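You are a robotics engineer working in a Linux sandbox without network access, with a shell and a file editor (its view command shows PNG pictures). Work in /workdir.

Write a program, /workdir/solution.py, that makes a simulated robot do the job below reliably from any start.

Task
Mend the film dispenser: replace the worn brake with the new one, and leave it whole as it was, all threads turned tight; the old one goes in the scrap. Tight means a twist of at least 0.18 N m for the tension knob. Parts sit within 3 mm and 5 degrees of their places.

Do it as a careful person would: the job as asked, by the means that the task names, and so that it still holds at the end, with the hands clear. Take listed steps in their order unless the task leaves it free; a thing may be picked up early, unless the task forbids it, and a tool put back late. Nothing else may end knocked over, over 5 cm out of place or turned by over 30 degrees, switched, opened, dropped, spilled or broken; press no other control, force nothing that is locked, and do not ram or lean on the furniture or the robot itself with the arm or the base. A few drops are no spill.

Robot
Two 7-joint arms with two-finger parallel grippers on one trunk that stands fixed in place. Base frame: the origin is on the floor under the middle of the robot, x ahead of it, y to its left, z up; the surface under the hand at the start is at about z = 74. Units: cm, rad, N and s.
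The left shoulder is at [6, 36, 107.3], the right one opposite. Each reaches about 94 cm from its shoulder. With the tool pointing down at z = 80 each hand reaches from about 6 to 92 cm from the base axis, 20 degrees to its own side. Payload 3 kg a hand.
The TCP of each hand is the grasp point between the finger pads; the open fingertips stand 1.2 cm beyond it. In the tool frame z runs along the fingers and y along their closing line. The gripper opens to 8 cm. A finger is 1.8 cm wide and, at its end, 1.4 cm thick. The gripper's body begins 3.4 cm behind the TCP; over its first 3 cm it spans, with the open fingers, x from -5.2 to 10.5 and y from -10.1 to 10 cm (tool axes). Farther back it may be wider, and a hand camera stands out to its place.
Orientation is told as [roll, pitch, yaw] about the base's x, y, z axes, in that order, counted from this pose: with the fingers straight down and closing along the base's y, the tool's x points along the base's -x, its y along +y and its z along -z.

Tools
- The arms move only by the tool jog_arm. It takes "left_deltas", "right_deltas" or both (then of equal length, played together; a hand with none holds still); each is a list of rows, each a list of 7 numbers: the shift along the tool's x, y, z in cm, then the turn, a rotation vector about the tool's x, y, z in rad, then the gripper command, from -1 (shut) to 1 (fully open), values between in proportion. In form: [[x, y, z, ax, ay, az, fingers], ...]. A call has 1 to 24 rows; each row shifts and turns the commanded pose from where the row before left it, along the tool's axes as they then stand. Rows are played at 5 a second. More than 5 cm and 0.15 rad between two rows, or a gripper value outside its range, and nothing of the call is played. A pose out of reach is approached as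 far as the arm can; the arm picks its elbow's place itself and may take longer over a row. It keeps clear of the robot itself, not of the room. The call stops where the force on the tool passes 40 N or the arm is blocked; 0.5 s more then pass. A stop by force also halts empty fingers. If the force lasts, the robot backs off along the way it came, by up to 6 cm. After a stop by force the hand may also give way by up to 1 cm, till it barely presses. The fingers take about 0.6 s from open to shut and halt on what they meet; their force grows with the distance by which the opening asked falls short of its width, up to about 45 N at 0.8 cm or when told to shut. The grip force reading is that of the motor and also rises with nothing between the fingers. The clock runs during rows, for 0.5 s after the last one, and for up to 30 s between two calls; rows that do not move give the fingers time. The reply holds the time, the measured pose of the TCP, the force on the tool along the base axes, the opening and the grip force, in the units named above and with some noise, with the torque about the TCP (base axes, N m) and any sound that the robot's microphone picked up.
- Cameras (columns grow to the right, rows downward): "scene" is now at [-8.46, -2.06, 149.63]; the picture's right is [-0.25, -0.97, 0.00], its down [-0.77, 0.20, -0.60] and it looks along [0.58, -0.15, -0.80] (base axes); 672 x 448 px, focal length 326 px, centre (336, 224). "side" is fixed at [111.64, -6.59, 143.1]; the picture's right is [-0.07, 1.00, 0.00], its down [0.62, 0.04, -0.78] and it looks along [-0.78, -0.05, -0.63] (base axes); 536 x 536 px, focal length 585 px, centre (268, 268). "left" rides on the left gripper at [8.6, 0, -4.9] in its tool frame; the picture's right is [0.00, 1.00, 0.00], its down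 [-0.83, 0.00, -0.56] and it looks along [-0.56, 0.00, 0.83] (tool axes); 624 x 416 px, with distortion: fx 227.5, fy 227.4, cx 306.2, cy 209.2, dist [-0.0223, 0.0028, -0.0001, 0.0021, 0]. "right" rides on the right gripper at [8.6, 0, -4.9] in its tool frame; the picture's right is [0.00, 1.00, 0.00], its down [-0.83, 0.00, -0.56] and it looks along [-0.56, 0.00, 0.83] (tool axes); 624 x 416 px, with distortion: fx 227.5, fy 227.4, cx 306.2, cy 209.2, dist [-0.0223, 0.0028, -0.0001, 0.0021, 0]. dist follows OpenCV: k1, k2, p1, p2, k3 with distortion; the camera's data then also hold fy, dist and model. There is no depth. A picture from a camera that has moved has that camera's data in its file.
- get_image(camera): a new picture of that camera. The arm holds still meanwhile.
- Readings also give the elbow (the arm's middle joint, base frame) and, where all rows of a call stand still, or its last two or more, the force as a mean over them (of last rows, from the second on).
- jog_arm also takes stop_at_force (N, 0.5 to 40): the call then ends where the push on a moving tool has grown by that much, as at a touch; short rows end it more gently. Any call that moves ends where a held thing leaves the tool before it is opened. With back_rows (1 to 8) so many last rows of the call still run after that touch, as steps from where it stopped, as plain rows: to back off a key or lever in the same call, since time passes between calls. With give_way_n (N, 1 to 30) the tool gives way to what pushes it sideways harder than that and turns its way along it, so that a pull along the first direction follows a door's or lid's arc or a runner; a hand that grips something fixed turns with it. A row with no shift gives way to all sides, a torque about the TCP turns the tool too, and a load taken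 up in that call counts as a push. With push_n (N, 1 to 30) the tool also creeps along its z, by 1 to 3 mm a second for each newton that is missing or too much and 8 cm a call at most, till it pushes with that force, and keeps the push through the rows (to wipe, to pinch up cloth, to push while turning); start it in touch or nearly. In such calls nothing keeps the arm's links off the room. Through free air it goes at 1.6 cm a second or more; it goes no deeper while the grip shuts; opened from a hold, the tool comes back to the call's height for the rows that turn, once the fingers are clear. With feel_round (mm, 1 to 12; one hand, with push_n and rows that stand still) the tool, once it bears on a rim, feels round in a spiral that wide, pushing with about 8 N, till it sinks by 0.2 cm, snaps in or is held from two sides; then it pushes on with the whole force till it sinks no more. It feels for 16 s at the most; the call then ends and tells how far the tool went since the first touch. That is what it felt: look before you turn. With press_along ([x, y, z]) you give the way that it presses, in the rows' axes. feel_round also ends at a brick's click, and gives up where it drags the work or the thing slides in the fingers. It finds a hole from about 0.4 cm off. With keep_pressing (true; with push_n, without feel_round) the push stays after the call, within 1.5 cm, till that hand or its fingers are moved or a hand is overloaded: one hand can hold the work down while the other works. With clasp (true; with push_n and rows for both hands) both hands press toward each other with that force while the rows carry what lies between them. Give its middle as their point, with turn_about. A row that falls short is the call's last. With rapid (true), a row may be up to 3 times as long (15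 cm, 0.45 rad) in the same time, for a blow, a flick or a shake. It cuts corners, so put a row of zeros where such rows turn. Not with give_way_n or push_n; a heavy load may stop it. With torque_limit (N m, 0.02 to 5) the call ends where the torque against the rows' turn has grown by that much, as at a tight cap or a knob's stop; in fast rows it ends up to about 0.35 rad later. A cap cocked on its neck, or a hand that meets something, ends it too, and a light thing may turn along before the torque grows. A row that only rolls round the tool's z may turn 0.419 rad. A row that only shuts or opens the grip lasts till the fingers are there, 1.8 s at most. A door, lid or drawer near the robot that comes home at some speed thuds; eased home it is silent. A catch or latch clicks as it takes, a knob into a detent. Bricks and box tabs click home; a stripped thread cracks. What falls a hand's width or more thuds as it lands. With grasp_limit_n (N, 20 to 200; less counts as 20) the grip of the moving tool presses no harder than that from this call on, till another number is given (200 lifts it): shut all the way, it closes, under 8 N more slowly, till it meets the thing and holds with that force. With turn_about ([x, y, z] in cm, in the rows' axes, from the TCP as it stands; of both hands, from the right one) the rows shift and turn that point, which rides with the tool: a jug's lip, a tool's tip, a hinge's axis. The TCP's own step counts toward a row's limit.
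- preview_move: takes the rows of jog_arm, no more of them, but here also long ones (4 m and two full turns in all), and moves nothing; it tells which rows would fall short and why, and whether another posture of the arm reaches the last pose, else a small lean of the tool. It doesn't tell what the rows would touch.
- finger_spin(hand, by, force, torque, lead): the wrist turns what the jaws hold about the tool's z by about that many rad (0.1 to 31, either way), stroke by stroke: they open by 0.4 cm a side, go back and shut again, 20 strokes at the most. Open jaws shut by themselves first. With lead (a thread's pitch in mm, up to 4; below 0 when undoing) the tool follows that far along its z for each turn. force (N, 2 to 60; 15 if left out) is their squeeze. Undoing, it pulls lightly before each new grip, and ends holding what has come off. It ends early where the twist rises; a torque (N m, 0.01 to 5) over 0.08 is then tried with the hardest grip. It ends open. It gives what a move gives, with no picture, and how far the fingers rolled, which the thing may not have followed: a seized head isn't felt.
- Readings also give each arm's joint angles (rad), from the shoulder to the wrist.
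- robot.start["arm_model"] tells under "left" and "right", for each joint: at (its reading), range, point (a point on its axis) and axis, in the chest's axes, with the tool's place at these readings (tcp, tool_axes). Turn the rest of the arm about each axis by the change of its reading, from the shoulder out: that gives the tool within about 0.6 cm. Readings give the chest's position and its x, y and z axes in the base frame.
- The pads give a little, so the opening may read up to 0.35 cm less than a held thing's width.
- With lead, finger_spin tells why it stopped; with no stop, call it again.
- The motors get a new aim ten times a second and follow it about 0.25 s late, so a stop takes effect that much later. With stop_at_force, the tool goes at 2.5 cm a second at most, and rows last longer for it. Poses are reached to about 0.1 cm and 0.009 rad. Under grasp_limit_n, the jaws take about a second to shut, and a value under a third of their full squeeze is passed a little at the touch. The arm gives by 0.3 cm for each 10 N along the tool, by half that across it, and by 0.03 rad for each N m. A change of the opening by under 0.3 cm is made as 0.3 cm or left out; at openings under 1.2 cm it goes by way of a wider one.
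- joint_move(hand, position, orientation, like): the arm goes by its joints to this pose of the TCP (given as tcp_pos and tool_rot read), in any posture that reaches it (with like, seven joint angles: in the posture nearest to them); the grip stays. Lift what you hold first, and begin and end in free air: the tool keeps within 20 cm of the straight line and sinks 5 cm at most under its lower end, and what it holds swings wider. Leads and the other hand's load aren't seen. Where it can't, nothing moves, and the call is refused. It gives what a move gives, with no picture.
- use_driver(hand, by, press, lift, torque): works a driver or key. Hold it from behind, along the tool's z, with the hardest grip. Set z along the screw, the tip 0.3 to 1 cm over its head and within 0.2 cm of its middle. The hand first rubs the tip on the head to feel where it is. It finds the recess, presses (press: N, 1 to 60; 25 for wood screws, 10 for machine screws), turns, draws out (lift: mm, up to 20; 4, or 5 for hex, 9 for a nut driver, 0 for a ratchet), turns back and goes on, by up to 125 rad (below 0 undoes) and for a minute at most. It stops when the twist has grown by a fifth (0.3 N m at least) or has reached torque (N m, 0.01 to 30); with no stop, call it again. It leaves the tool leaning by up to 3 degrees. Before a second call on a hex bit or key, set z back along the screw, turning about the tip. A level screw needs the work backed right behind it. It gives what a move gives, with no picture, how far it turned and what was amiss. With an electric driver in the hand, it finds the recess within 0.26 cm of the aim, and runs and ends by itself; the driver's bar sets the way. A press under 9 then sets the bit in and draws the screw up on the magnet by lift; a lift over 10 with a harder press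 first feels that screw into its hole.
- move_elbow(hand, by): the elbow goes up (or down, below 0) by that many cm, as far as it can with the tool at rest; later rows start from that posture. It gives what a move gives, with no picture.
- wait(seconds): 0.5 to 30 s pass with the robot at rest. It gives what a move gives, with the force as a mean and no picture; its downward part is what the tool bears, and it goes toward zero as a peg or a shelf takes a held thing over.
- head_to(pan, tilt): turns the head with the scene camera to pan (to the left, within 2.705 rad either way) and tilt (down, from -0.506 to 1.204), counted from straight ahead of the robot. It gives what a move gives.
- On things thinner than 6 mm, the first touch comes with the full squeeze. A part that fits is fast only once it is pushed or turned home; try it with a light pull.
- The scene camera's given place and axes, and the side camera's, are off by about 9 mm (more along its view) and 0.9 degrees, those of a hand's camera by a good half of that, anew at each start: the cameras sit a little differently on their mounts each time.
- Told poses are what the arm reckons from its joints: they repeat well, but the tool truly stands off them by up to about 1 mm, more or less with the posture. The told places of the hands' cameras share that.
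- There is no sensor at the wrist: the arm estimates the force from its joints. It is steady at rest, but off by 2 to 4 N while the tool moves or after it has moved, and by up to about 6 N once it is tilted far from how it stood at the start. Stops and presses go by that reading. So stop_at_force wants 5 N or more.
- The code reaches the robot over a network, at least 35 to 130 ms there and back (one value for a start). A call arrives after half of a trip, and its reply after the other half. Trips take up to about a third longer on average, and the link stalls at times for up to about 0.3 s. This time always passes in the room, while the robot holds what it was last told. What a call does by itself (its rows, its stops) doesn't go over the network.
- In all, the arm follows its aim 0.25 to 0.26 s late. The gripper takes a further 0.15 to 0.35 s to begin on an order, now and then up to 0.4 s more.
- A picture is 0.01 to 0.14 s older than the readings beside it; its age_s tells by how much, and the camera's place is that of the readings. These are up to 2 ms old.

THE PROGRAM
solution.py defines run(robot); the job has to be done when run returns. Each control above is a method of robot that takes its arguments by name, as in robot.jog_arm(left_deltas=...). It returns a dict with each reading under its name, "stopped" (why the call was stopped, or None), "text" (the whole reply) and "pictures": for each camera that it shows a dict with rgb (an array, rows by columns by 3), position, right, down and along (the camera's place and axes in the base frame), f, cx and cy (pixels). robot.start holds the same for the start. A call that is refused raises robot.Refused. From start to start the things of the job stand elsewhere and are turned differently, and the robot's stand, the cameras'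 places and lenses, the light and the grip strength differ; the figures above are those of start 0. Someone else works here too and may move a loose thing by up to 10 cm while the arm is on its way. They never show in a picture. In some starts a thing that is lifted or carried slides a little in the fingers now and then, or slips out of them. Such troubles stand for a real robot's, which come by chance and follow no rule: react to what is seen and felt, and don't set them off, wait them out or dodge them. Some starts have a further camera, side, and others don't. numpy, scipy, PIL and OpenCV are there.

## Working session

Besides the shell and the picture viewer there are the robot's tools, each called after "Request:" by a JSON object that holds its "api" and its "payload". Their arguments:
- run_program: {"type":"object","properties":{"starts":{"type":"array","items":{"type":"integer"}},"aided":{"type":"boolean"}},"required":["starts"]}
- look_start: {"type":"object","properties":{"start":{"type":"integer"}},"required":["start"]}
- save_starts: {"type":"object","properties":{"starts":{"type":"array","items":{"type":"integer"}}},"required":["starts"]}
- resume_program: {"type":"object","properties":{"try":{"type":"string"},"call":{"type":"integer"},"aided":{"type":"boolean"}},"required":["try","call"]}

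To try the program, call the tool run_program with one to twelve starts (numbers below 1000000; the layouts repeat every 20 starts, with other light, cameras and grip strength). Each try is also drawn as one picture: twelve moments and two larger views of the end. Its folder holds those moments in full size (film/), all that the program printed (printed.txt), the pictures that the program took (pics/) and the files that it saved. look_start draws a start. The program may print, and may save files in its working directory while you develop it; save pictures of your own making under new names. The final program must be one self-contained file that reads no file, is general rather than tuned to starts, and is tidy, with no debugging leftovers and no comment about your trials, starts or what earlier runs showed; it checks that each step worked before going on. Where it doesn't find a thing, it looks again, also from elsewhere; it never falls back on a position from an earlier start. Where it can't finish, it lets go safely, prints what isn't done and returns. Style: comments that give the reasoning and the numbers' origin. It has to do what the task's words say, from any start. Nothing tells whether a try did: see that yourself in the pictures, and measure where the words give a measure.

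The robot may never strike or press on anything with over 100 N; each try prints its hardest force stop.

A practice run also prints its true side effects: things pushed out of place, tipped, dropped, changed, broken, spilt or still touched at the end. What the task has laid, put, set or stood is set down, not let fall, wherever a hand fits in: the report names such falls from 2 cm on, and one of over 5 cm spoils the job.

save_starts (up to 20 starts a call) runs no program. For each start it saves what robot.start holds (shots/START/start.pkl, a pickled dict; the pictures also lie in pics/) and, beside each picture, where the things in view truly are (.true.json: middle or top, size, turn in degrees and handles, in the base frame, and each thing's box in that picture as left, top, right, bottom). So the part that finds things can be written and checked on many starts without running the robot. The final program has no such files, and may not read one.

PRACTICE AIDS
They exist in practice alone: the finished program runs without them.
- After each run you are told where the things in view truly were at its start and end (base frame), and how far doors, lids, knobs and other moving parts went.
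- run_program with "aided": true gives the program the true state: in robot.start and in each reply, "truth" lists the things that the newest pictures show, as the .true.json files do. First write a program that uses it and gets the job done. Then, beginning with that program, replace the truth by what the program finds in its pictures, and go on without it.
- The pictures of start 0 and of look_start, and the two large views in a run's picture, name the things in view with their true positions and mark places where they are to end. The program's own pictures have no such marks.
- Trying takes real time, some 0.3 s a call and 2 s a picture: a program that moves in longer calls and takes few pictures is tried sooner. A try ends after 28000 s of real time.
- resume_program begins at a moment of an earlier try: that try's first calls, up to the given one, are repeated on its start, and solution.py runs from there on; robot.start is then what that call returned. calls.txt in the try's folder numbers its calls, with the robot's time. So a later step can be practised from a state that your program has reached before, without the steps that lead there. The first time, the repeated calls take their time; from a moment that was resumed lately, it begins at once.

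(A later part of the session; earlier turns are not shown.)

Request:
{"api": "run_program", "payload": {"starts": [107,108,109,111,112,115,116,120,125,126], "aided": true}}

```text
start 107: the program ran to its end; ended at 387 s after 220 calls; force stops 0; side effects: none; picture: runs/023_start107/film.png
truly, at the start (base frame, cm): film dispenser stand middle [43.7, -2.4, 81.7], turned -83.0 degrees; new brake middle [58.0, -16.8, 75.6], turned -14.0 degrees; narrow film roll middle [43.7, -2.4, 81.8], turned -83.0 degrees; top hub middle [43.7, -2.4, 86.4], turned -83.0 degrees; tension knob middle [43.7, -2.4, 89.2], turned -83.0 degrees; worn brake middle [43.7, -2.4, 77.2], turned -83.0 degrees; scrap top [48.0, 12.8, 74.4], turned 90.0 degrees; caster wheel middle [53.4, 27.5, 81.7], turned to 0.0 degrees (shut 0.0, open 360.0); caster wheel middle [53.4, 34.5, 81.7], turned to 0.0 degrees (shut 0.0, open 360.0); hook pack middle [54.5, -31.5, 75.0], turned -92.0 degrees; screw tin middle [44.5, -31.5, 75.0], turned -100.0 degrees; pin pack middle [51.5, -39.2, 75.0], turned -84.0 degrees; caster wheel middle [45.4, 27.5, 81.7], turned to -0.0 degrees (shut 0.0, open 360.0); brake caster middle [53.2, 27.5, 78.4], turned 0.0 degrees; caster wheel middle [45.4, 34.5, 81.7], turned to -0.0 degrees (shut 0.0, open 360.0); brake caster middle [53.2, 34.5, 78.4], turned 0.0 degrees
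truly, at the end (base frame, cm): film dispenser stand middle [43.7, -2.4, 81.7], turned -83.0 degrees; new brake middle [43.7, -2.4, 77.2], turned -23.0 degrees; narrow film roll middle [43.7, -2.3, 81.8], turned -82.0 degrees; top hub middle [43.7, -2.4, 86.4], turned -83.0 degrees; tension knob middle [43.7, -2.4, 89.2], turned -93.0 degrees; worn brake middle [47.8, 12.4, 76.0], turned 68.0 degrees; scrap top [48.0, 12.8, 74.4], turned 90.0 degrees; scrap tray middle [48.0, 12.8, 75.4], turned -90.0 degrees; caster wheel middle [45.4, 27.5, 81.7], turned to -0.0 degrees (shut 0.0, open 360.0); caster wheel middle [53.4, 27.5, 81.7], turned to 0.0 degrees (shut 0.0, open 360.0); plain caster middle [44.2, 27.5, 78.4], turned 0.0 degrees; brake caster middle [53.2, 27.5, 78.4], turned 0.0 degrees; caster wheel middle [45.4, 34.5, 81.7], turned to -0.0 degrees (shut 0.0, open 360.0); caster wheel middle [53.4, 34.5, 81.7], turned to 0.0 degrees (shut 0.0, open 360.0); caster block middle [48.0, 31.0, 75.7], turned -90.0 degrees; plain caster middle [44.2, 34.5, 78.4], turned 0.0 degrees
truly, parts that move: caster wheel turns from 0 (shut) to 360 (open) degrees: 0 at the start, 0 to 0 on the way, 0 at the end; caster wheel turns from 0 (shut) to 360 (open) degrees: 0 at the start, 0 to 0 on the way, 0 at the end; caster wheel turns from 0 (shut) to 360 (open) degrees: -0 at the start, -0 to -0 on the way, -0 at the end; caster wheel turns from 0 (shut) to 360 (open) degrees: -0 at the start, -0 to -0 on the way, -0 at the end; red parts box inner wall turns from 90 (shut) to 0 (open) degrees: -0 at the start, -0 to -0 on the way, -0 at the end; red parts box wall top turns from 90 (shut) to 0 (open) degrees: -0 at the start, -0 to -0 on the way, -0 at the end; caster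 wheel turns from 0 (shut) to 360 (open) degrees: -0 at the start, -0 to -0 on the way, -0 at the end
The dispenser is mended.
end 387.3 cpu 18

start 108: the program ran to its end; ended at 425 s after 249 calls; force stops 0; side effects: none; picture: runs/023_start108/film.png
truly, at the start (base frame, cm): film dispenser stand middle [70.5, -1.4, 81.7], turned -91.0 degrees; new brake middle [76.3, -14.2, 75.6], turned 179.0 degrees; narrow film roll middle [70.5, -1.4, 81.8], turned -91.0 degrees; top hub middle [70.5, -1.4, 86.4], turned -91.0 degrees; tension knob middle [70.5, -1.4, 89.2], turned -91.0 degrees; worn brake middle [70.5, -1.4, 77.2], turned -91.0 degrees; scrap top [73.0, 17.8, 74.4], turned 90.0 degrees; caster wheel middle [70.4, 32.5, 81.7], turned to -0.0 degrees (shut 0.0, open 360.0); caster wheel middle [78.4, 32.5, 81.7], turned to 0.0 degrees (shut 0.0, open 360.0); plain caster middle [69.2, 32.5, 78.4], turned 0.0 degrees; caster wheel middle [70.4, 39.5, 81.7], turned to -0.0 degrees (shut 0.0, open 360.0); brake caster middle [78.2, 32.5, 78.4], turned 0.0 degrees; scrap tray middle [73.0, 17.8, 75.4], turned -90.0 degrees; caster wheel middle [78.4, 39.5, 81.7], turned to 0.0 degrees (shut 0.0, open 360.0); plain caster middle [69.2, 39.5, 78.4], turned 0.0 degrees; end bumper middle [58.5, 36.5, 75.3], turned -90.0 degrees
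truly, at the end (base frame, cm): film dispenser stand middle [70.4, -1.4, 81.7], turned -92.0 degrees; new brake middle [70.5, -1.4, 77.2], turned 173.0 degrees; narrow film roll middle [70.6, -1.4, 81.8], turned -92.0 degrees; top hub middle [70.5, -1.4, 86.4], turned -93.0 degrees; tension knob middle [70.4, -1.4, 89.2], turned -83.0 degrees; worn brake middle [73.2, 18.4, 76.0], turned -11.0 degrees; scrap top [73.0, 17.8, 74.4], turned 90.0 degrees; scrap tray middle [73.0, 17.8, 75.4], turned -90.0 degrees; caster wheel middle [70.4, 32.5, 81.7], turned to -0.0 degrees (shut 0.0, open 360.0); plain caster middle [69.2, 32.5, 78.4], turned 0.0 degrees; caster wheel middle [78.4, 32.5, 81.7], turned to 0.0 degrees (shut 0.0, open 360.0); brake caster middle [78.2, 32.5, 78.4], turned 0.0 degrees; caster wheel middle [70.4, 39.5, 81.7], turned to -0.0 degrees (shut 0.0, open 360.0); end bumper middle [58.5, 36.5, 75.3], turned -90.0 degrees; plain caster middle [69.2, 39.5, 78.4], turned 0.0 degrees; caster block middle [73.0, 36.0, 75.7], turned -90.0 degrees
truly, parts that move: caster wheel turns from 0 (shut) to 360 (open) degrees: -0 at the start, -0 to -0 on the way, -0 at the end; caster wheel turns from 0 (shut) to 360 (open) degrees: 0 at the start, 0 to 0 on the way, 0 at the end; caster wheel turns from 0 (shut) to 360 (open) degrees: -0 at the start, -0 to -0 on the way, -0 at the end; caster wheel turns from 0 (shut) to 360 (open) degrees: 0 at the start, 0 to 0 on the way, 0 at the end; caster wheel turns from 0 (shut) to 360 (open) degrees: -0 at the start, -0 to -0 on the way, -0 at the end; red parts box inner wall turns from 90 (shut) to 0 (open) degrees: -0 at the start, -0 to -0 on the way, -0 at the end; red parts box wall top turns from 90 (shut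) to 0 (open) degrees: -0 at the start, -0 to -0 on the way, -0 at the end; red parts box left front ear turns from 90 (shut) to 0 (open) degrees: -0 at the start, -0 to -0 on the way, -0 at the end
The dispenser is mended.
end 425.1 cpu 19

start 109: the program ran to its end; ended at 378 s after 214 calls; force stops 0; side effects: none; picture: runs/023_start109/film.png
truly, at the start (base frame, cm): film dispenser stand middle [51.5, -2.8, 81.7], turned -111.0 degrees; new brake middle [34.6, -14.7, 75.6], turned -10.0 degrees; narrow film roll middle [51.5, -2.8, 81.8], turned -111.0 degrees; top hub middle [51.5, -2.8, 86.4], turned -111.0 degrees; tension knob middle [51.5, -2.8, 89.2], turned -111.0 degrees; worn brake middle [51.5, -2.8, 77.2], turned -111.0 degrees; scrap top [53.0, 12.8, 74.4], turned 90.0 degrees; caster wheel middle [58.4, 27.5, 81.7], turned to 0.0 degrees (shut 0.0, open 360.0); caster wheel middle [58.4, 34.5, 81.7], turned to 0.0 degrees (shut 0.0, open 360.0); caster wheel middle [50.4, 27.5, 81.7], turned to -0.0 degrees (shut 0.0, open 360.0); caster wheel middle [50.4, 34.5, 81.7], turned to -0.0 degrees (shut 0.0, open 360.0); brake caster middle [58.2, 27.5, 78.4], turned 0.0 degrees; brake caster middle [58.2, 34.5, 78.4], turned 0.0 degrees; screw tin middle [49.5, -31.5, 75.0], turned -100.0 degrees; plain caster middle [49.2, 27.5, 78.4], turned 0.0 degrees; plain caster middle [49.2, 34.5, 78.4], turned 0.0 degrees
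truly, at the end (base frame, cm): film dispenser stand middle [51.2, -3.0, 81.7], turned -114.0 degrees; new brake middle [51.3, -3.0, 77.2], turned -17.0 degrees; narrow film roll middle [51.3, -3.0, 81.8], turned -129.0 degrees; top hub middle [51.3, -3.0, 86.4], turned -129.0 degrees; tension knob middle [51.2, -3.0, 89.2], turned -26.0 degrees; worn brake middle [54.0, 13.1, 76.0], turned -98.0 degrees; scrap top [53.0, 12.8, 74.4], turned 90.0 degrees; scrap tray middle [53.0, 12.8, 75.4], turned -90.0 degrees; caster wheel middle [50.4, 27.5, 81.7], turned to -0.0 degrees (shut 0.0, open 360.0); caster wheel middle [58.4, 27.5, 81.7], turned to 0.0 degrees (shut 0.0, open 360.0); plain caster middle [49.2, 27.5, 78.4], turned 0.0 degrees; brake caster middle [58.2, 27.5, 78.4], turned 0.0 degrees; caster wheel middle [50.4, 34.5, 81.7], turned to -0.0 degrees (shut 0.0, open 360.0); caster wheel middle [58.4, 34.5, 81.7], turned to 0.0 degrees (shut 0.0, open 360.0); caster block middle [53.0, 31.0, 75.7], turned -90.0 degrees; plain caster middle [49.2, 34.5, 78.4], turned 0.0 degrees
truly, parts that move: caster wheel turns from 0 (shut) to 360 (open) degrees: 0 at the start, 0 to 0 on the way, 0 at the end; caster wheel turns from 0 (shut) to 360 (open) degrees: 0 at the start, 0 to 0 on the way, 0 at the end; caster wheel turns from 0 (shut) to 360 (open) degrees: -0 at the start, -0 to -0 on the way, -0 at the end; caster wheel turns from 0 (shut) to 360 (open) degrees: -0 at the start, -0 to -0 on the way, -0 at the end; red parts box inner wall turns from 90 (shut) to 0 (open) degrees: -0 at the start, -0 to -0 on the way, -0 at the end; red parts box wall top turns from 90 (shut) to 0 (open) degrees: -0 at the start, -0 to -0 on the way, -0 at the end;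 caster wheel turns from 0 (shut) to 360 (open) degrees: -0 at the start, -0 to -0 on the way, -0 at the end; red parts box right front ear turns from 90 (shut) to 0 (open) degrees: -0 at the start, -0 to -0 on the way, -0 at the end
The dispenser is mended.
end 377.6 cpu 17

start 111: the program ran to its end; ended at 419 s after 227 calls; force stops 0; side effects: none; picture: runs/023_start111/film.png
truly, at the start (base frame, cm): film dispenser stand middle [66.4, 0.2, 81.7], turned -95.0 degrees; new brake middle [64.9, -16.4, 75.6], turned -147.0 degrees; narrow film roll middle [66.4, 0.2, 81.8], turned -95.0 degrees; top hub middle [66.4, 0.2, 86.4], turned -95.0 degrees; tension knob middle [66.4, 0.2, 89.2], turned -95.0 degrees; worn brake middle [66.4, 0.2, 77.2], turned -95.0 degrees; scrap top [63.0, 17.8, 74.4], turned 90.0 degrees; caster wheel middle [60.4, 32.5, 81.7], turned to -0.0 degrees (shut 0.0, open 360.0); caster wheel middle [60.4, 39.5, 81.7], turned to -0.0 degrees (shut 0.0, open 360.0); plain caster middle [59.3, 32.5, 78.4], turned 0.0 degrees; caster wheel middle [68.4, 32.5, 81.7], turned to 0.0 degrees (shut 0.0, open 360.0); plain caster middle [59.3, 39.5, 78.4], turned 0.0 degrees; caster wheel middle [68.4, 39.5, 81.7], turned to 0.0 degrees (shut 0.0, open 360.0); brake caster middle [68.2, 32.5, 78.4], turned 0.0 degrees; end bumper middle [48.5, 36.5, 75.3], turned -90.0 degrees; caster block middle [63.0, 36.0, 75.7], turned -90.0 degrees
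truly, at the end (base frame, cm): film dispenser stand middle [66.4, 0.2, 81.7], turned -97.0 degrees; new brake middle [66.4, 0.2, 77.2], turned -142.0 degrees; narrow film roll middle [66.4, 0.3, 81.8], turned -112.0 degrees; top hub middle [66.5, 0.2, 86.4], turned -112.0 degrees; tension knob middle [66.4, 0.2, 89.2], turned -80.0 degrees; worn brake middle [61.5, 18.3, 76.0], turned -79.0 degrees; scrap top [63.0, 17.8, 74.4], turned 90.0 degrees; scrap tray middle [63.0, 17.8, 75.4], turned -90.0 degrees; caster wheel middle [60.4, 32.5, 81.7], turned to -0.0 degrees (shut 0.0, open 360.0); caster wheel middle [68.4, 32.5, 81.7], turned to 0.0 degrees (shut 0.0, open 360.0); plain caster middle [59.3, 32.5, 78.4], turned 0.0 degrees; brake caster middle [68.2, 32.5, 78.4], turned 0.0 degrees; caster wheel middle [60.4, 39.5, 81.7], turned to -0.0 degrees (shut 0.0, open 360.0); caster wheel middle [68.4, 39.5, 81.7], turned to 0.0 degrees (shut 0.0, open 360.0); caster block middle [63.0, 36.0, 75.7], turned -90.0 degrees; plain caster middle [59.3, 39.5, 78.4], turned 0.0 degrees
truly, parts that move: caster wheel turns from 0 (shut) to 360 (open) degrees: -0 at the start, -0 to -0 on the way, -0 at the end; caster wheel turns from 0 (shut) to 360 (open) degrees: -0 at the start, -0 to -0 on the way, -0 at the end; caster wheel turns from 0 (shut) to 360 (open) degrees: 0 at the start, 0 to 0 on the way, 0 at the end; caster wheel turns from 0 (shut) to 360 (open) degrees: 0 at the start, 0 to 0 on the way, 0 at the end; red parts box inner wall turns from 90 (shut) to 0 (open) degrees: -0 at the start, -0 to -0 on the way, -0 at the end; red parts box wall top turns from 90 (shut) to 0 (open) degrees: -0 at the start, -0 to -0 on the way, -0 at the end; red parts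 box left front ear turns from 90 (shut) to 0 (open) degrees: -0 at the start, -0 to -0 on the way, -0 at the end; red parts box front wall turns from 90 (shut) to 0 (open) degrees: -0 at the start, -0 to -0 on the way, -0 at the end
The dispenser is mended.
end 419.3 cpu 17

start 112: the program ran to its end; ended at 376 s after 216 calls; force stops 0; side effects: none; picture: runs/023_start112/film.png
truly, at the start (base frame, cm): film dispenser stand middle [53.6, -8.9, 81.7], turned -91.0 degrees; new brake middle [39.1, -15.5, 75.6], turned 120.0 degrees; narrow film roll middle [53.6, -8.9, 81.8], turned -91.0 degrees; top hub middle [53.6, -8.9, 86.4], turned -91.0 degrees; tension knob middle [53.6, -8.9, 89.2], turned -91.0 degrees; worn brake middle [53.6, -8.9, 77.2], turned -91.0 degrees; scrap top [36.8, 2.5, 74.4], turned 32.0 degrees; caster wheel middle [53.4, 27.5, 81.7], turned to 0.0 degrees (shut 0.0, open 360.0); caster wheel middle [53.4, 34.5, 81.7], turned to 0.0 degrees (shut 0.0, open 360.0); screw tin middle [44.5, -31.5, 75.0], turned -100.0 degrees; brake caster middle [53.2, 27.5, 78.4], turned 0.0 degrees; caster wheel middle [45.4, 27.5, 81.7], turned to -0.0 degrees (shut 0.0, open 360.0); hook pack middle [54.5, -31.5, 75.0], turned -92.0 degrees; pin pack middle [51.5, -39.2, 75.0], turned -84.0 degrees; dispenser leaflet middle [79.5, -2.1, 87.3], turned -83.0 degrees; remote middle [36.5, -39.2, 74.9], turned -87.0 degrees
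truly, at the end (base frame, cm): film dispenser stand middle [53.7, -9.3, 81.7], turned -93.0 degrees; new brake middle [53.8, -9.3, 77.2], turned 115.0 degrees; narrow film roll middle [53.7, -9.3, 81.8], turned -99.0 degrees; top hub middle [53.7, -9.2, 86.4], turned -99.0 degrees; tension knob middle [53.7, -9.3, 89.2], turned -45.0 degrees; worn brake middle [37.4, 3.2, 76.0], turned 156.0 degrees; scrap top [36.8, 2.5, 74.4], turned 32.0 degrees; scrap tray middle [36.8, 2.5, 75.4], turned -148.0 degrees; doorstop middle [34.0, -31.5, 75.1], turned 175.0 degrees; caster wheel middle [45.4, 27.5, 81.7], turned to -0.0 degrees (shut 0.0, open 360.0); screw tin middle [44.5, -31.5, 75.0], turned -100.0 degrees; plain caster middle [44.2, 27.5, 78.4], turned 0.0 degrees; dolly frame middle [46.0, 57.5, 76.0], turned -90.0 degrees; caster wheel middle [53.4, 27.5, 81.7], turned to 0.0 degrees (shut 0.0, open 360.0); brake caster middle [53.2, 27.5, 78.4], turned 0.0 degrees; hook pack middle [54.5, -31.5, 75.0], turned -92.0 degrees
truly, parts that move: caster wheel turns from 0 (shut) to 360 (open) degrees: 0 at the start, 0 to 0 on the way, 0 at the end; caster wheel turns from 0 (shut) to 360 (open) degrees: 0 at the start, 0 to 0 on the way, 0 at the end; caster wheel turns from 0 (shut) to 360 (open) degrees: -0 at the start, -0 to -0 on the way, -0 at the end; red parts box inner wall turns from 90 (shut) to 0 (open) degrees: -0 at the start, -0 to -0 on the way, -0 at the end; red parts box wall top turns from 90 (shut) to 0 (open) degrees: -0 at the start, -0 to -0 on the way, -0 at the end; red parts box front wall turns from 90 (shut) to 0 (open) degrees: -0 at the start, -0 to -0 on the way, -0 at the end; caster wheel turns from 0 (shut) to 360 (open) degrees: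 0 at the start, 0 to 0 on the way, 0 at the end; caster wheel turns from 0 (shut) to 360 (open) degrees: -0 at the start, -0 to -0 on the way, -0 at the end
The dispenser is mended.
end 375.7 cpu 17

start 115: the program ran to its end; ended at 422 s after 232 calls; force stops 0; side effects: none; picture: runs/023_start115/film.png
truly, at the start (base frame, cm): film dispenser stand middle [56.3, -1.0, 81.7], turned -58.0 degrees; new brake middle [54.2, -15.7, 75.6], turned -59.0 degrees; narrow film roll middle [56.3, -1.0, 81.8], turned -58.0 degrees; top hub middle [56.3, -1.0, 86.4], turned -58.0 degrees; tension knob middle [56.3, -1.0, 89.2], turned -58.0 degrees; worn brake middle [56.3, -1.0, 77.2], turned -58.0 degrees; scrap top [53.0, 17.8, 74.4], turned 90.0 degrees; caster wheel middle [58.4, 32.5, 81.7], turned to 0.0 degrees (shut 0.0, open 360.0); caster wheel middle [50.4, 32.5, 81.7], turned to -0.0 degrees (shut 0.0, open 360.0); caster wheel middle [58.4, 39.5, 81.7], turned to 0.0 degrees (shut 0.0, open 360.0); brake caster middle [58.2, 32.5, 78.4], turned 0.0 degrees; caster wheel middle [50.4, 39.5, 81.7], turned to -0.0 degrees (shut 0.0, open 360.0); plain caster middle [49.2, 32.5, 78.4], turned 0.0 degrees; brake caster middle [58.2, 39.5, 78.4], turned 0.0 degrees; scrap tray middle [53.0, 17.8, 75.4], turned -90.0 degrees; caster block middle [53.0, 36.0, 75.7], turned -90.0 degrees
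truly, at the end (base frame, cm): film dispenser stand middle [56.2, -1.1, 81.7], turned -66.0 degrees; new brake middle [56.2, -1.1, 77.2], turned -61.0 degrees; narrow film roll middle [56.2, -1.0, 81.8], turned -66.0 degrees; top hub middle [56.2, -1.1, 86.4], turned -66.0 degrees; tension knob middle [56.2, -1.1, 89.2], turned 7.0 degrees; worn brake middle [53.1, 18.6, 76.0], turned 28.0 degrees; scrap top [53.0, 17.8, 74.4], turned 90.0 degrees; scrap tray middle [53.0, 17.8, 75.4], turned -90.0 degrees; caster wheel middle [50.4, 32.5, 81.7], turned to -0.0 degrees (shut 0.0, open 360.0); caster wheel middle [58.4, 32.5, 81.7], turned to 0.0 degrees (shut 0.0, open 360.0); plain caster middle [49.2, 32.5, 78.4], turned 0.0 degrees; brake caster middle [58.2, 32.5, 78.4], turned 0.0 degrees; caster wheel middle [50.4, 39.5, 81.7], turned to -0.0 degrees (shut 0.0, open 360.0); caster wheel middle [58.4, 39.5, 81.7], turned to 0.0 degrees (shut 0.0, open 360.0); caster block middle [53.0, 36.0, 75.7], turned -90.0 degrees; plain caster middle [49.2, 39.5, 78.4], turned 0.0 degrees
truly, parts that move: caster wheel turns from 0 (shut) to 360 (open) degrees: 0 at the start, 0 to 0 on the way, 0 at the end; caster wheel turns from 0 (shut) to 360 (open) degrees: -0 at the start, -0 to -0 on the way, -0 at the end; caster wheel turns from 0 (shut) to 360 (open) degrees: 0 at the start, 0 to 0 on the way, 0 at the end; caster wheel turns from 0 (shut) to 360 (open) degrees: -0 at the start, -0 to -0 on the way, -0 at the end; red parts box inner wall turns from 90 (shut) to 0 (open) degrees: -0 at the start, -0 to -0 on the way, -0 at the end; red parts box wall top turns from 90 (shut) to 0 (open) degrees: -0 at the start, -0 to -0 on the way, -0 at the end
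Setback: the arm did not reach its pose (out of reach)
The dispenser is mended.
end 421.6 cpu 18

start 116: the program ran to its end; ended at 546 s after 328 calls; force stops 0; side effects: none; picture: runs/023_start116/film.png
truly, at the start (base frame, cm): film dispenser stand middle [36.1, -6.9, 81.7], turned -77.0 degrees; new brake middle [52.5, -23.5, 75.6], turned -11.0 degrees; narrow film roll middle [36.1, -6.9, 81.8], turned -77.0 degrees; top hub middle [36.1, -6.9, 86.4], turned -77.0 degrees; tension knob middle [36.1, -6.9, 89.2], turned -77.0 degrees; worn brake middle [36.1, -6.9, 77.2], turned -77.0 degrees; scrap top [52.8, 0.6, 74.4], turned -92.0 degrees; dispenser leaflet middle [72.2, -8.6, 87.3], turned -93.0 degrees; pin pack middle [51.5, -39.2, 75.0], turned -84.0 degrees; caster wheel middle [53.4, 27.5, 81.7], turned to 0.0 degrees (shut 0.0, open 360.0); hook pack middle [54.5, -31.5, 75.0], turned -92.0 degrees; red parts box inner wall middle [44.5, -48.1, 74.1], turned to -0.0 degrees (shut 90.0, open 0.0); screw tin middle [44.5, -31.5, 75.0], turned -100.0 degrees; red parts box left front ear middle [57.3, -54.1, 74.1], turned to -0.0 degrees (shut 90.0, open 0.0); red parts box wall top middle [44.5, -51.0, 74.1], turned to -0.0 degrees (shut 90.0, open 0.0); red parts box front wall middle [44.5, -54.0, 74.1], turned to -0.0 degrees (shut 90.0, open 0.0)
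truly, at the end (base frame, cm): film dispenser stand middle [36.3, -7.1, 81.7], turned -80.0 degrees; new brake middle [36.3, -7.1, 77.2], turned -23.0 degrees; narrow film roll middle [36.3, -7.1, 81.8], turned -70.0 degrees; top hub middle [36.3, -7.0, 86.4], turned -71.0 degrees; tension knob middle [36.3, -7.1, 89.2], turned -51.0 degrees; worn brake middle [53.1, 0.4, 76.0], turned 11.0 degrees; scrap top [52.8, 0.6, 74.4], turned -92.0 degrees; scrap tray middle [52.8, 0.6, 75.4], turned 88.0 degrees; dispenser leaflet middle [72.2, -8.6, 87.3], turned -93.0 degrees; screw tin middle [44.5, -31.5, 75.0], turned -100.0 degrees; caster wheel middle [45.4, 27.5, 81.7], turned to -0.0 degrees (shut 0.0, open 360.0); hook pack middle [54.5, -31.5, 75.0], turned -92.0 degrees; caster wheel middle [53.4, 27.5, 81.7], turned to -0.0 degrees (shut 0.0, open 360.0); plain caster middle [44.2, 27.5, 78.4], turned 0.0 degrees; doorstop middle [34.0, -31.5, 75.1], turned 175.0 degrees; brake caster middle [53.2, 27.5, 78.4], turned 0.0 degrees
truly, parts that move: caster wheel turns from 0 (shut) to 360 (open) degrees: 0 at the start, 0 to 0 on the way, -0 at the end; red parts box inner wall turns from 90 (shut) to 0 (open) degrees: -0 at the start, -0 to -0 on the way, -0 at the end; red parts box left front ear turns from 90 (shut) to 0 (open) degrees: -0 at the start, -0 to -0 on the way, -0 at the end; red parts box wall top turns from 90 (shut) to 0 (open) degrees: -0 at the start, -0 to -0 on the way, -0 at the end; red parts box front wall turns from 90 (shut) to 0 (open) degrees: -0 at the start, -0 to -0 on the way, -0 at the end; caster wheel turns from 0 (shut) to 360 (open) degrees: -0 at the start, -0 to -0 on the way, -0 at the end; caster wheel turns from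 0 (shut) to 360 (open) degrees: 0 at the start, 0 to 0 on the way, -0 at the end; caster wheel turns from 0 (shut) to 360 (open) degrees: -0 at the start, -0 to -0 on the way, -0 at the end
Setback: the part slipped out of the fingers
The dispenser is mended.
end 545.9 cpu 44

start 120: the program ran to its end; ended at 456 s after 248 calls; force stops 0; side effects: none; picture: runs/023_start120/film.png
truly, at the start (base frame, cm): film dispenser stand middle [44.2, -11.5, 81.7], turned -90.0 degrees; new brake middle [33.1, -25.8, 75.6], turned -121.0 degrees; narrow film roll middle [44.2, -11.5, 81.8], turned -90.0 degrees; top hub middle [44.2, -11.5, 86.4], turned -90.0 degrees; tension knob middle [44.2, -11.5, 89.2], turned -90.0 degrees; worn brake middle [44.2, -11.5, 77.2], turned -90.0 degrees; scrap top [48.0, 2.8, 74.4], turned 90.0 degrees; caster wheel middle [53.4, 17.5, 81.7], turned to 0.0 degrees (shut 0.0, open 360.0); caster wheel middle [45.4, 17.5, 81.7], turned to -0.0 degrees (shut 0.0, open 360.0); caster wheel middle [53.4, 24.5, 81.7], turned to 0.0 degrees (shut 0.0, open 360.0); brake caster middle [53.2, 17.5, 78.4], turned 0.0 degrees; caster wheel middle [45.4, 24.5, 81.7], turned to -0.0 degrees (shut 0.0, open 360.0); plain caster middle [44.2, 17.5, 78.4], turned 0.0 degrees; brake caster middle [53.2, 24.5, 78.4], turned 0.0 degrees; plain caster middle [44.2, 24.5, 78.4], turned 0.0 degrees; caster block middle [48.0, 21.0, 75.7], turned -90.0 degrees
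truly, at the end (base frame, cm): film dispenser stand middle [43.9, -11.7, 81.7], turned -88.0 degrees; new brake middle [43.8, -11.7, 77.2], turned 29.0 degrees; narrow film roll middle [43.8, -11.7, 81.8], turned -89.0 degrees; top hub middle [43.9, -11.7, 86.4], turned -88.0 degrees; tension knob middle [43.9, -11.7, 89.2], turned -175.0 degrees; worn brake middle [47.7, 2.7, 76.0], turned -35.0 degrees; scrap top [48.0, 2.8, 74.4], turned 90.0 degrees; scrap tray middle [48.0, 2.8, 75.4], turned -90.0 degrees; caster wheel middle [45.4, 17.5, 81.7], turned to -0.0 degrees (shut 0.0, open 360.0); caster wheel middle [53.4, 17.5, 81.7], turned to 0.0 degrees (shut 0.0, open 360.0); plain caster middle [44.2, 17.5, 78.4], turned 0.0 degrees; brake caster middle [53.2, 17.5, 78.4], turned 0.0 degrees; caster wheel middle [45.4, 24.5, 81.7], turned to -0.0 degrees (shut 0.0, open 360.0); caster wheel middle [53.4, 24.5, 81.7], turned to 0.0 degrees (shut 0.0, open 360.0); caster block middle [48.0, 21.0, 75.7], turned -90.0 degrees; plain caster middle [44.2, 24.5, 78.4], turned 0.0 degrees
truly, parts that move: caster wheel turns from 0 (shut) to 360 (open) degrees: 0 at the start, 0 to 0 on the way, 0 at the end; caster wheel turns from 0 (shut) to 360 (open) degrees: -0 at the start, -0 to -0 on the way, -0 at the end; caster wheel turns from 0 (shut) to 360 (open) degrees: 0 at the start, 0 to 0 on the way, 0 at the end; caster wheel turns from 0 (shut) to 360 (open) degrees: -0 at the start, -0 to -0 on the way, -0 at the end; caster wheel turns from 0 (shut) to 360 (open) degrees: -0 at the start, -0 to -0 on the way, 0 at the end; red parts box inner wall turns from 90 (shut) to 0 (open) degrees: -0 at the start, -0 to -0 on the way, -0 at the end; red parts box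 wall top turns from 90 (shut) to 0 (open) degrees: -0 at the start, -0 to -0 on the way, -0 at the end; red parts box right front ear turns from 90 (shut) to 0 (open) degrees: -0 at the start, -0 to -0 on the way, -0 at the end
Setback: the part slipped out of the fingers
Setback: the part slipped out of the fingers
The dispenser is mended.
end 455.7 cpu 22

start 125: the program ran to its end; ended at 425 s after 230 calls; force stops 0; side effects: none; picture: runs/023_start125/film.png
truly, at the start (base frame, cm): film dispenser stand middle [34.9, 0.5, 81.7], turned -90.0 degrees; new brake middle [47.7, -12.7, 75.6], turned -134.0 degrees; narrow film roll middle [34.9, 0.5, 81.8], turned -90.0 degrees; top hub middle [34.9, 0.5, 86.4], turned -90.0 degrees; tension knob middle [34.9, 0.5, 89.2], turned -90.0 degrees; worn brake middle [34.9, 0.5, 77.2], turned -90.0 degrees; scrap top [52.0, 9.3, 74.4], turned -22.0 degrees; pin pack middle [51.5, -29.2, 75.0], turned -84.0 degrees; hook pack middle [54.5, -21.5, 75.0], turned -92.0 degrees; screw tin middle [44.5, -21.5, 75.0], turned -100.0 degrees; caster wheel middle [53.4, 37.5, 81.7], turned to 0.0 degrees (shut 0.0, open 360.0); remote middle [36.5, -29.2, 74.9], turned -87.0 degrees; red parts box inner wall middle [44.5, -38.1, 74.1], turned to -0.0 degrees (shut 90.0, open 0.0); caster wheel middle [53.4, 44.5, 81.7], turned to 0.0 degrees (shut 0.0, open 360.0); doorstop middle [34.0, -21.5, 75.1], turned 175.0 degrees; caster wheel middle [45.4, 37.5, 81.7], turned to -0.0 degrees (shut 0.0, open 360.0)
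truly, at the end (base frame, cm): film dispenser stand middle [34.7, 0.5, 81.7], turned -97.0 degrees; new brake middle [34.7, 0.5, 77.2], turned -141.0 degrees; narrow film roll middle [34.7, 0.5, 81.8], turned -119.0 degrees; top hub middle [34.7, 0.5, 86.4], turned -113.0 degrees; tension knob middle [34.7, 0.5, 89.2], turned -101.0 degrees; worn brake middle [52.2, 9.0, 76.0], turned -111.0 degrees; scrap top [52.0, 9.3, 74.4], turned -22.0 degrees; scrap tray middle [52.0, 9.3, 75.4], turned 158.0 degrees; dispenser leaflet middle [75.4, 6.6, 87.3], turned -78.0 degrees; screw tin middle [44.5, -21.5, 75.0], turned -100.0 degrees; hook pack middle [54.5, -21.5, 75.0], turned -92.0 degrees; doorstop middle [34.0, -21.5, 75.1], turned 175.0 degrees; caster wheel middle [45.4, 37.5, 81.7], turned to -0.0 degrees (shut 0.0, open 360.0); caster wheel middle [53.4, 37.5, 81.7], turned to 0.0 degrees (shut 0.0, open 360.0); caster wheel middle [45.4, 44.5, 81.7], turned to -0.0 degrees (shut 0.0, open 360.0); plain caster middle [44.2, 37.5, 78.4], turned 0.0 degrees
truly, parts that move: caster wheel turns from 0 (shut) to 360 (open) degrees: 0 at the start, 0 to 0 on the way, 0 at the end; red parts box inner wall turns from 90 (shut) to 0 (open) degrees: -0 at the start, -0 to -0 on the way, -0 at the end; caster wheel turns from 0 (shut) to 360 (open) degrees: 0 at the start, 0 to 0 on the way, 0 at the end; caster wheel turns from 0 (shut) to 360 (open) degrees: -0 at the start, -0 to -0 on the way, -0 at the end; red parts box wall top turns from 90 (shut) to 0 (open) degrees: -0 at the start, -0 to -0 on the way, -0 at the end; red parts box front wall turns from 90 (shut) to 0 (open) degrees: -0 at the start, -0 to -0 on the way, -0 at the end; red parts box left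 front ear turns from 90 (shut) to 0 (open) degrees: -0 at the start, -0 to -0 on the way, -0 at the end; caster wheel turns from 0 (shut) to 360 (open) degrees: -0 at the start, -0 to -0 on the way, -0 at the end
The dispenser is mended.
end 425.0 cpu 16

start 126: the program ran to its end; ended at 691 s after 429 calls; force stops 0; side effects: none; picture: runs/023_start126/film.png
truly, at the start (base frame, cm): film dispenser stand middle [46.9, -1.4, 81.7], turned -93.0 degrees; new brake middle [40.0, -16.0, 75.6], turned 94.0 degrees; narrow film roll middle [46.9, -1.4, 81.8], turned -93.0 degrees; top hub middle [46.9, -1.4, 86.4], turned -93.0 degrees; tension knob middle [46.9, -1.4, 89.2], turned -93.0 degrees; worn brake middle [46.9, -1.4, 77.2], turned -93.0 degrees; scrap top [48.0, 17.8, 74.4], turned 90.0 degrees; caster wheel middle [53.4, 32.5, 81.7], turned to 0.0 degrees (shut 0.0, open 360.0); caster wheel middle [45.4, 32.5, 81.7], turned to -0.0 degrees (shut 0.0, open 360.0); caster wheel middle [53.4, 39.5, 81.7], turned to 0.0 degrees (shut 0.0, open 360.0); caster wheel middle [45.4, 39.5, 81.7], turned to -0.0 degrees (shut 0.0, open 360.0); brake caster middle [53.2, 32.5, 78.4], turned 0.0 degrees; plain caster middle [44.2, 32.5, 78.4], turned 0.0 degrees; brake caster middle [53.2, 39.5, 78.4], turned 0.0 degrees; plain caster middle [44.2, 39.5, 78.4], turned 0.0 degrees; caster block middle [48.0, 36.0, 75.7], turned -90.0 degrees
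truly, at the end (base frame, cm): film dispenser stand middle [46.7, -1.0, 81.7], turned -105.0 degrees; new brake middle [46.7, -1.1, 77.2], turned 146.0 degrees; narrow film roll middle [46.8, -1.0, 81.8], turned -123.0 degrees; top hub middle [46.7, -1.0, 86.4], turned -150.0 degrees; tension knob middle [46.7, -1.0, 89.2], turned -164.0 degrees; worn brake middle [47.8, 17.8, 76.0], turned -55.0 degrees; scrap top [48.0, 17.8, 74.4], turned 90.0 degrees; scrap tray middle [48.0, 17.8, 75.4], turned -90.0 degrees; caster wheel middle [45.4, 32.5, 81.7], turned to -0.0 degrees (shut 0.0, open 360.0); caster wheel middle [53.4, 32.5, 81.7], turned to 0.0 degrees (shut 0.0, open 360.0); plain caster middle [44.2, 32.5, 78.4], turned 0.0 degrees; brake caster middle [53.2, 32.5, 78.4], turned 0.0 degrees; dispenser leaflet middle [72.4, 8.3, 87.3], turned -101.0 degrees; caster wheel middle [45.4, 39.5, 81.7], turned to -0.0 degrees (shut 0.0, open 360.0); caster wheel middle [53.4, 39.5, 81.7], turned to 0.0 degrees (shut 0.0, open 360.0); caster block middle [48.0, 36.0, 75.7], turned -90.0 degrees
truly, parts that move: caster wheel turns from 0 (shut) to 360 (open) degrees: 0 at the start, 0 to 0 on the way, 0 at the end; caster wheel turns from 0 (shut) to 360 (open) degrees: -0 at the start, -0 to -0 on the way, -0 at the end; caster wheel turns from 0 (shut) to 360 (open) degrees: 0 at the start, 0 to 0 on the way, 0 at the end; caster wheel turns from 0 (shut) to 360 (open) degrees: -0 at the start, -0 to -0 on the way, -0 at the end; caster wheel turns from 0 (shut) to 360 (open) degrees: -0 at the start, -0 to -0 on the way, -0 at the end; red parts box inner wall turns from 90 (shut) to 0 (open) degrees: -0 at the start, -0 to -0 on the way, -0 at the end; red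 parts box wall top turns from 90 (shut) to 0 (open) degrees: -0 at the start, -0 to -0 on the way, -0 at the end; red parts box front wall turns from 90 (shut) to 0 (open) degrees: -0 at the start, -0 to -0 on the way, -0 at the end
Setback: the part slipped out of the fingers
Setback: the part slipped out of the fingers
Setback: the part slipped out of the fingers
The dispenser is mended.
end 690.9 cpu 36
```

```bash
cd /workdir; python3 summ.py 023
```

```text
== 023_start107 ['The dispenser is mended.', 'end 387.3 cpu 18']
   seats 3 low 0 lines 0 twists 0.07 0.12 0.39 0.08 0.49 0.68
== 023_start108 ['The dispenser is mended.', 'end 425.1 cpu 19']
   scrap worn brake 174.1 : = travel cost 2.10 (min 2.10) pitch 0.80 twist -2.66
   scrap worn brake 174.1 : = travel cost 2.03 (min 2.03) pitch 0.80 twist -2.66
   recover new brake 217.1 : insp(0 low) 73.4 -16.4 74.0 s 0.89 [0.89/0 0.58/176] err 0.02 0.08 0.00 tilt 0.5/0
   seats 3 low 0 lines 3 twists 0.08 0.14 0.54 0.45 0.36 0.85 0.53
== 023_start109 ['The dispenser is mended.', 'end 377.6 cpu 17']
   seats 3 low 0 lines 0 twists 0.02 0.09 0.87 0.93
== 023_start111 ['The dispenser is mended.', 'end 419.3 cpu 17']
   seats 4 low 0 lines 0 twists -0.11 -0.15 0.29 0.40
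== 023_start112 ['The dispenser is mended.', 'end 375.7 cpu 17']
   seats 3 low 0 lines 0 twists -0.07 -0.05 0.42 0.32
== 023_start115 ['The dispenser is mended.', 'end 421.6 cpu 18']
   take new brake 202.4 : !! travel Trouble('the arm did not reach its pose (out of reach)')
   seats 3 low 0 lines 1 twists -0.06 -0.06 0.30 0.20 0.41 0.27 0.44 0.38
== 023_start116 ['The dispenser is mended.', 'end 545.9 cpu 44']
   park tension knob 112.0 : 69 jog_ 114.0 36.95 4.53 92.70 w 1.46 0 rel 13.1 -13.8 17.3 t179 heard: thud the held thing left the tool
   recover tension knob 119.9 : insp(2 low) 40.7 22.3 76.2 s 0.61 [0.63/0 0.63/0] err 0.04 0.05 -0.11 tilt 178.1/179
   take tension knob 165.8 : = travel cost 2.82 (min 2.82) pitch -0.60 twist 0.09
   recover tension knob 194.0 : insp(0 low) 37.2 8.2 74.0 s 0.83 [0.83/89 0.74/88] err 0.09 0.03 0.00 tilt 89.6/90
   recover tension knob 228.2 : insp(0 low) 37.2 8.2 74.0 s 0.94 [0.94/0 0.86/179] err 0.05 0.09 0.02 tilt 0.2/0
   recover new brake 328.1 : insp(0 low) 47.2 -17.8 74.0 s 0.91 [0.91/1 0.53/177] err 0.10 0.04 -0.03 tilt 1.7/0
   seats 3 low 0 lines 6 twists -0.14 -0.10 0.52 0.46
== 023_start120 ['The dispenser is mended.', 'end 455.7 cpu 22']
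   park tension knob 112.4 : 72 jog_ 118.2 32.91 -2.63 77.81 w 1.16 0 rel -0.0 0.1 2.6 t0 the held thing left the tool
   recover tension knob 126.4 : insp(0 low) 32.9 -2.6 74.0 s 0.90 [0.91/0 0.86/178] err 0.12 -0.02 0.04 tilt 0.9/0
   take tension knob 257.9 : 164 jog_ 270.0 32.81 -2.76 78.39 w 1.83 0 rel -0.1 0.0 3.2 t0 the held thing left the tool
   recover tension knob 278.4 : insp(0 low) 32.8 -2.8 74.0 s 0.90 [0.90/1 0.87/178] err 0.10 0.02 0.04 tilt 1.2/0
   seats 3 low 0 lines 4 twists -0.02 -0.04 0.34 0.39
== 023_start125 ['The dispenser is mended.', 'end 425.0 cpu 16']
   seats 4 low 0 lines 0 twists -0.02 -0.16 0.18 0.47 0.37
== 023_start126 ['The dispenser is mended.', 'end 690.9 cpu 36']
   seat new brake 197.7 : SLIDE [-1.0, 0.0, 1.5] > [-13.8, -1.6, 14.1] 125
   recover new brake 205.5 : insp(1 low) 44.5 -14.1 75.7 s 0.39 [0.41/172 0.33/120] err 0.17 0.16 0.04 tilt 172.7/161
   take new brake 230.4 : = travel cost 4.11 (min 4.11) pitch 0.50 twist 2.05
   recover new brake 258.3 : insp(0 low) 35.8 -12.4 74.1 s 0.71 [0.74/124 0.72/123] err 0.27 0.12 0.11 tilt 124.0/120
   take new brake 266.7 : = travel cost 2.03 (min 1.89) pitch 0.20 twist 1.92
   recover new brake 289.4 : insp(0 low) 35.8 -12.4 74.1 s 0.88 [0.88/1 0.45/177] err 0.09 0.12 0.12 tilt 1.3/0
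   back_off film roll 338.4 : SLIDE [0.0, 0.0, 7.6] > [0.1, 0.0, 2.0] 233
   recover film roll top hub 345.3 : SLIDE [0.1, 0.0, 2.1] > [0.1, 0.0, 2.7] 254
   recover film roll top hub 345.3 : SLIDE [0.1, -0.0, 2.7] > [-1.6, 1.4, 12.5] 258
   recover film roll 383.0 : insp(1 low) 49.7 -16.5 74.1 s 0.46 [0.47/178 0.47/1] err 0.19 0.01 0.11 tilt 1.6/0
   recover film roll 383.0 : = sort_out_hub False
   recover top hub 392.7 : insp(0 low) 47.8 -24.4 74.1 s 0.54 [0.54/1 0.35/76] err 0.12 0.03 0.23 tilt 1.7/2
   seats 9 low 0 lines 12 twists -0.10 -0.22 0.29 0.50
```

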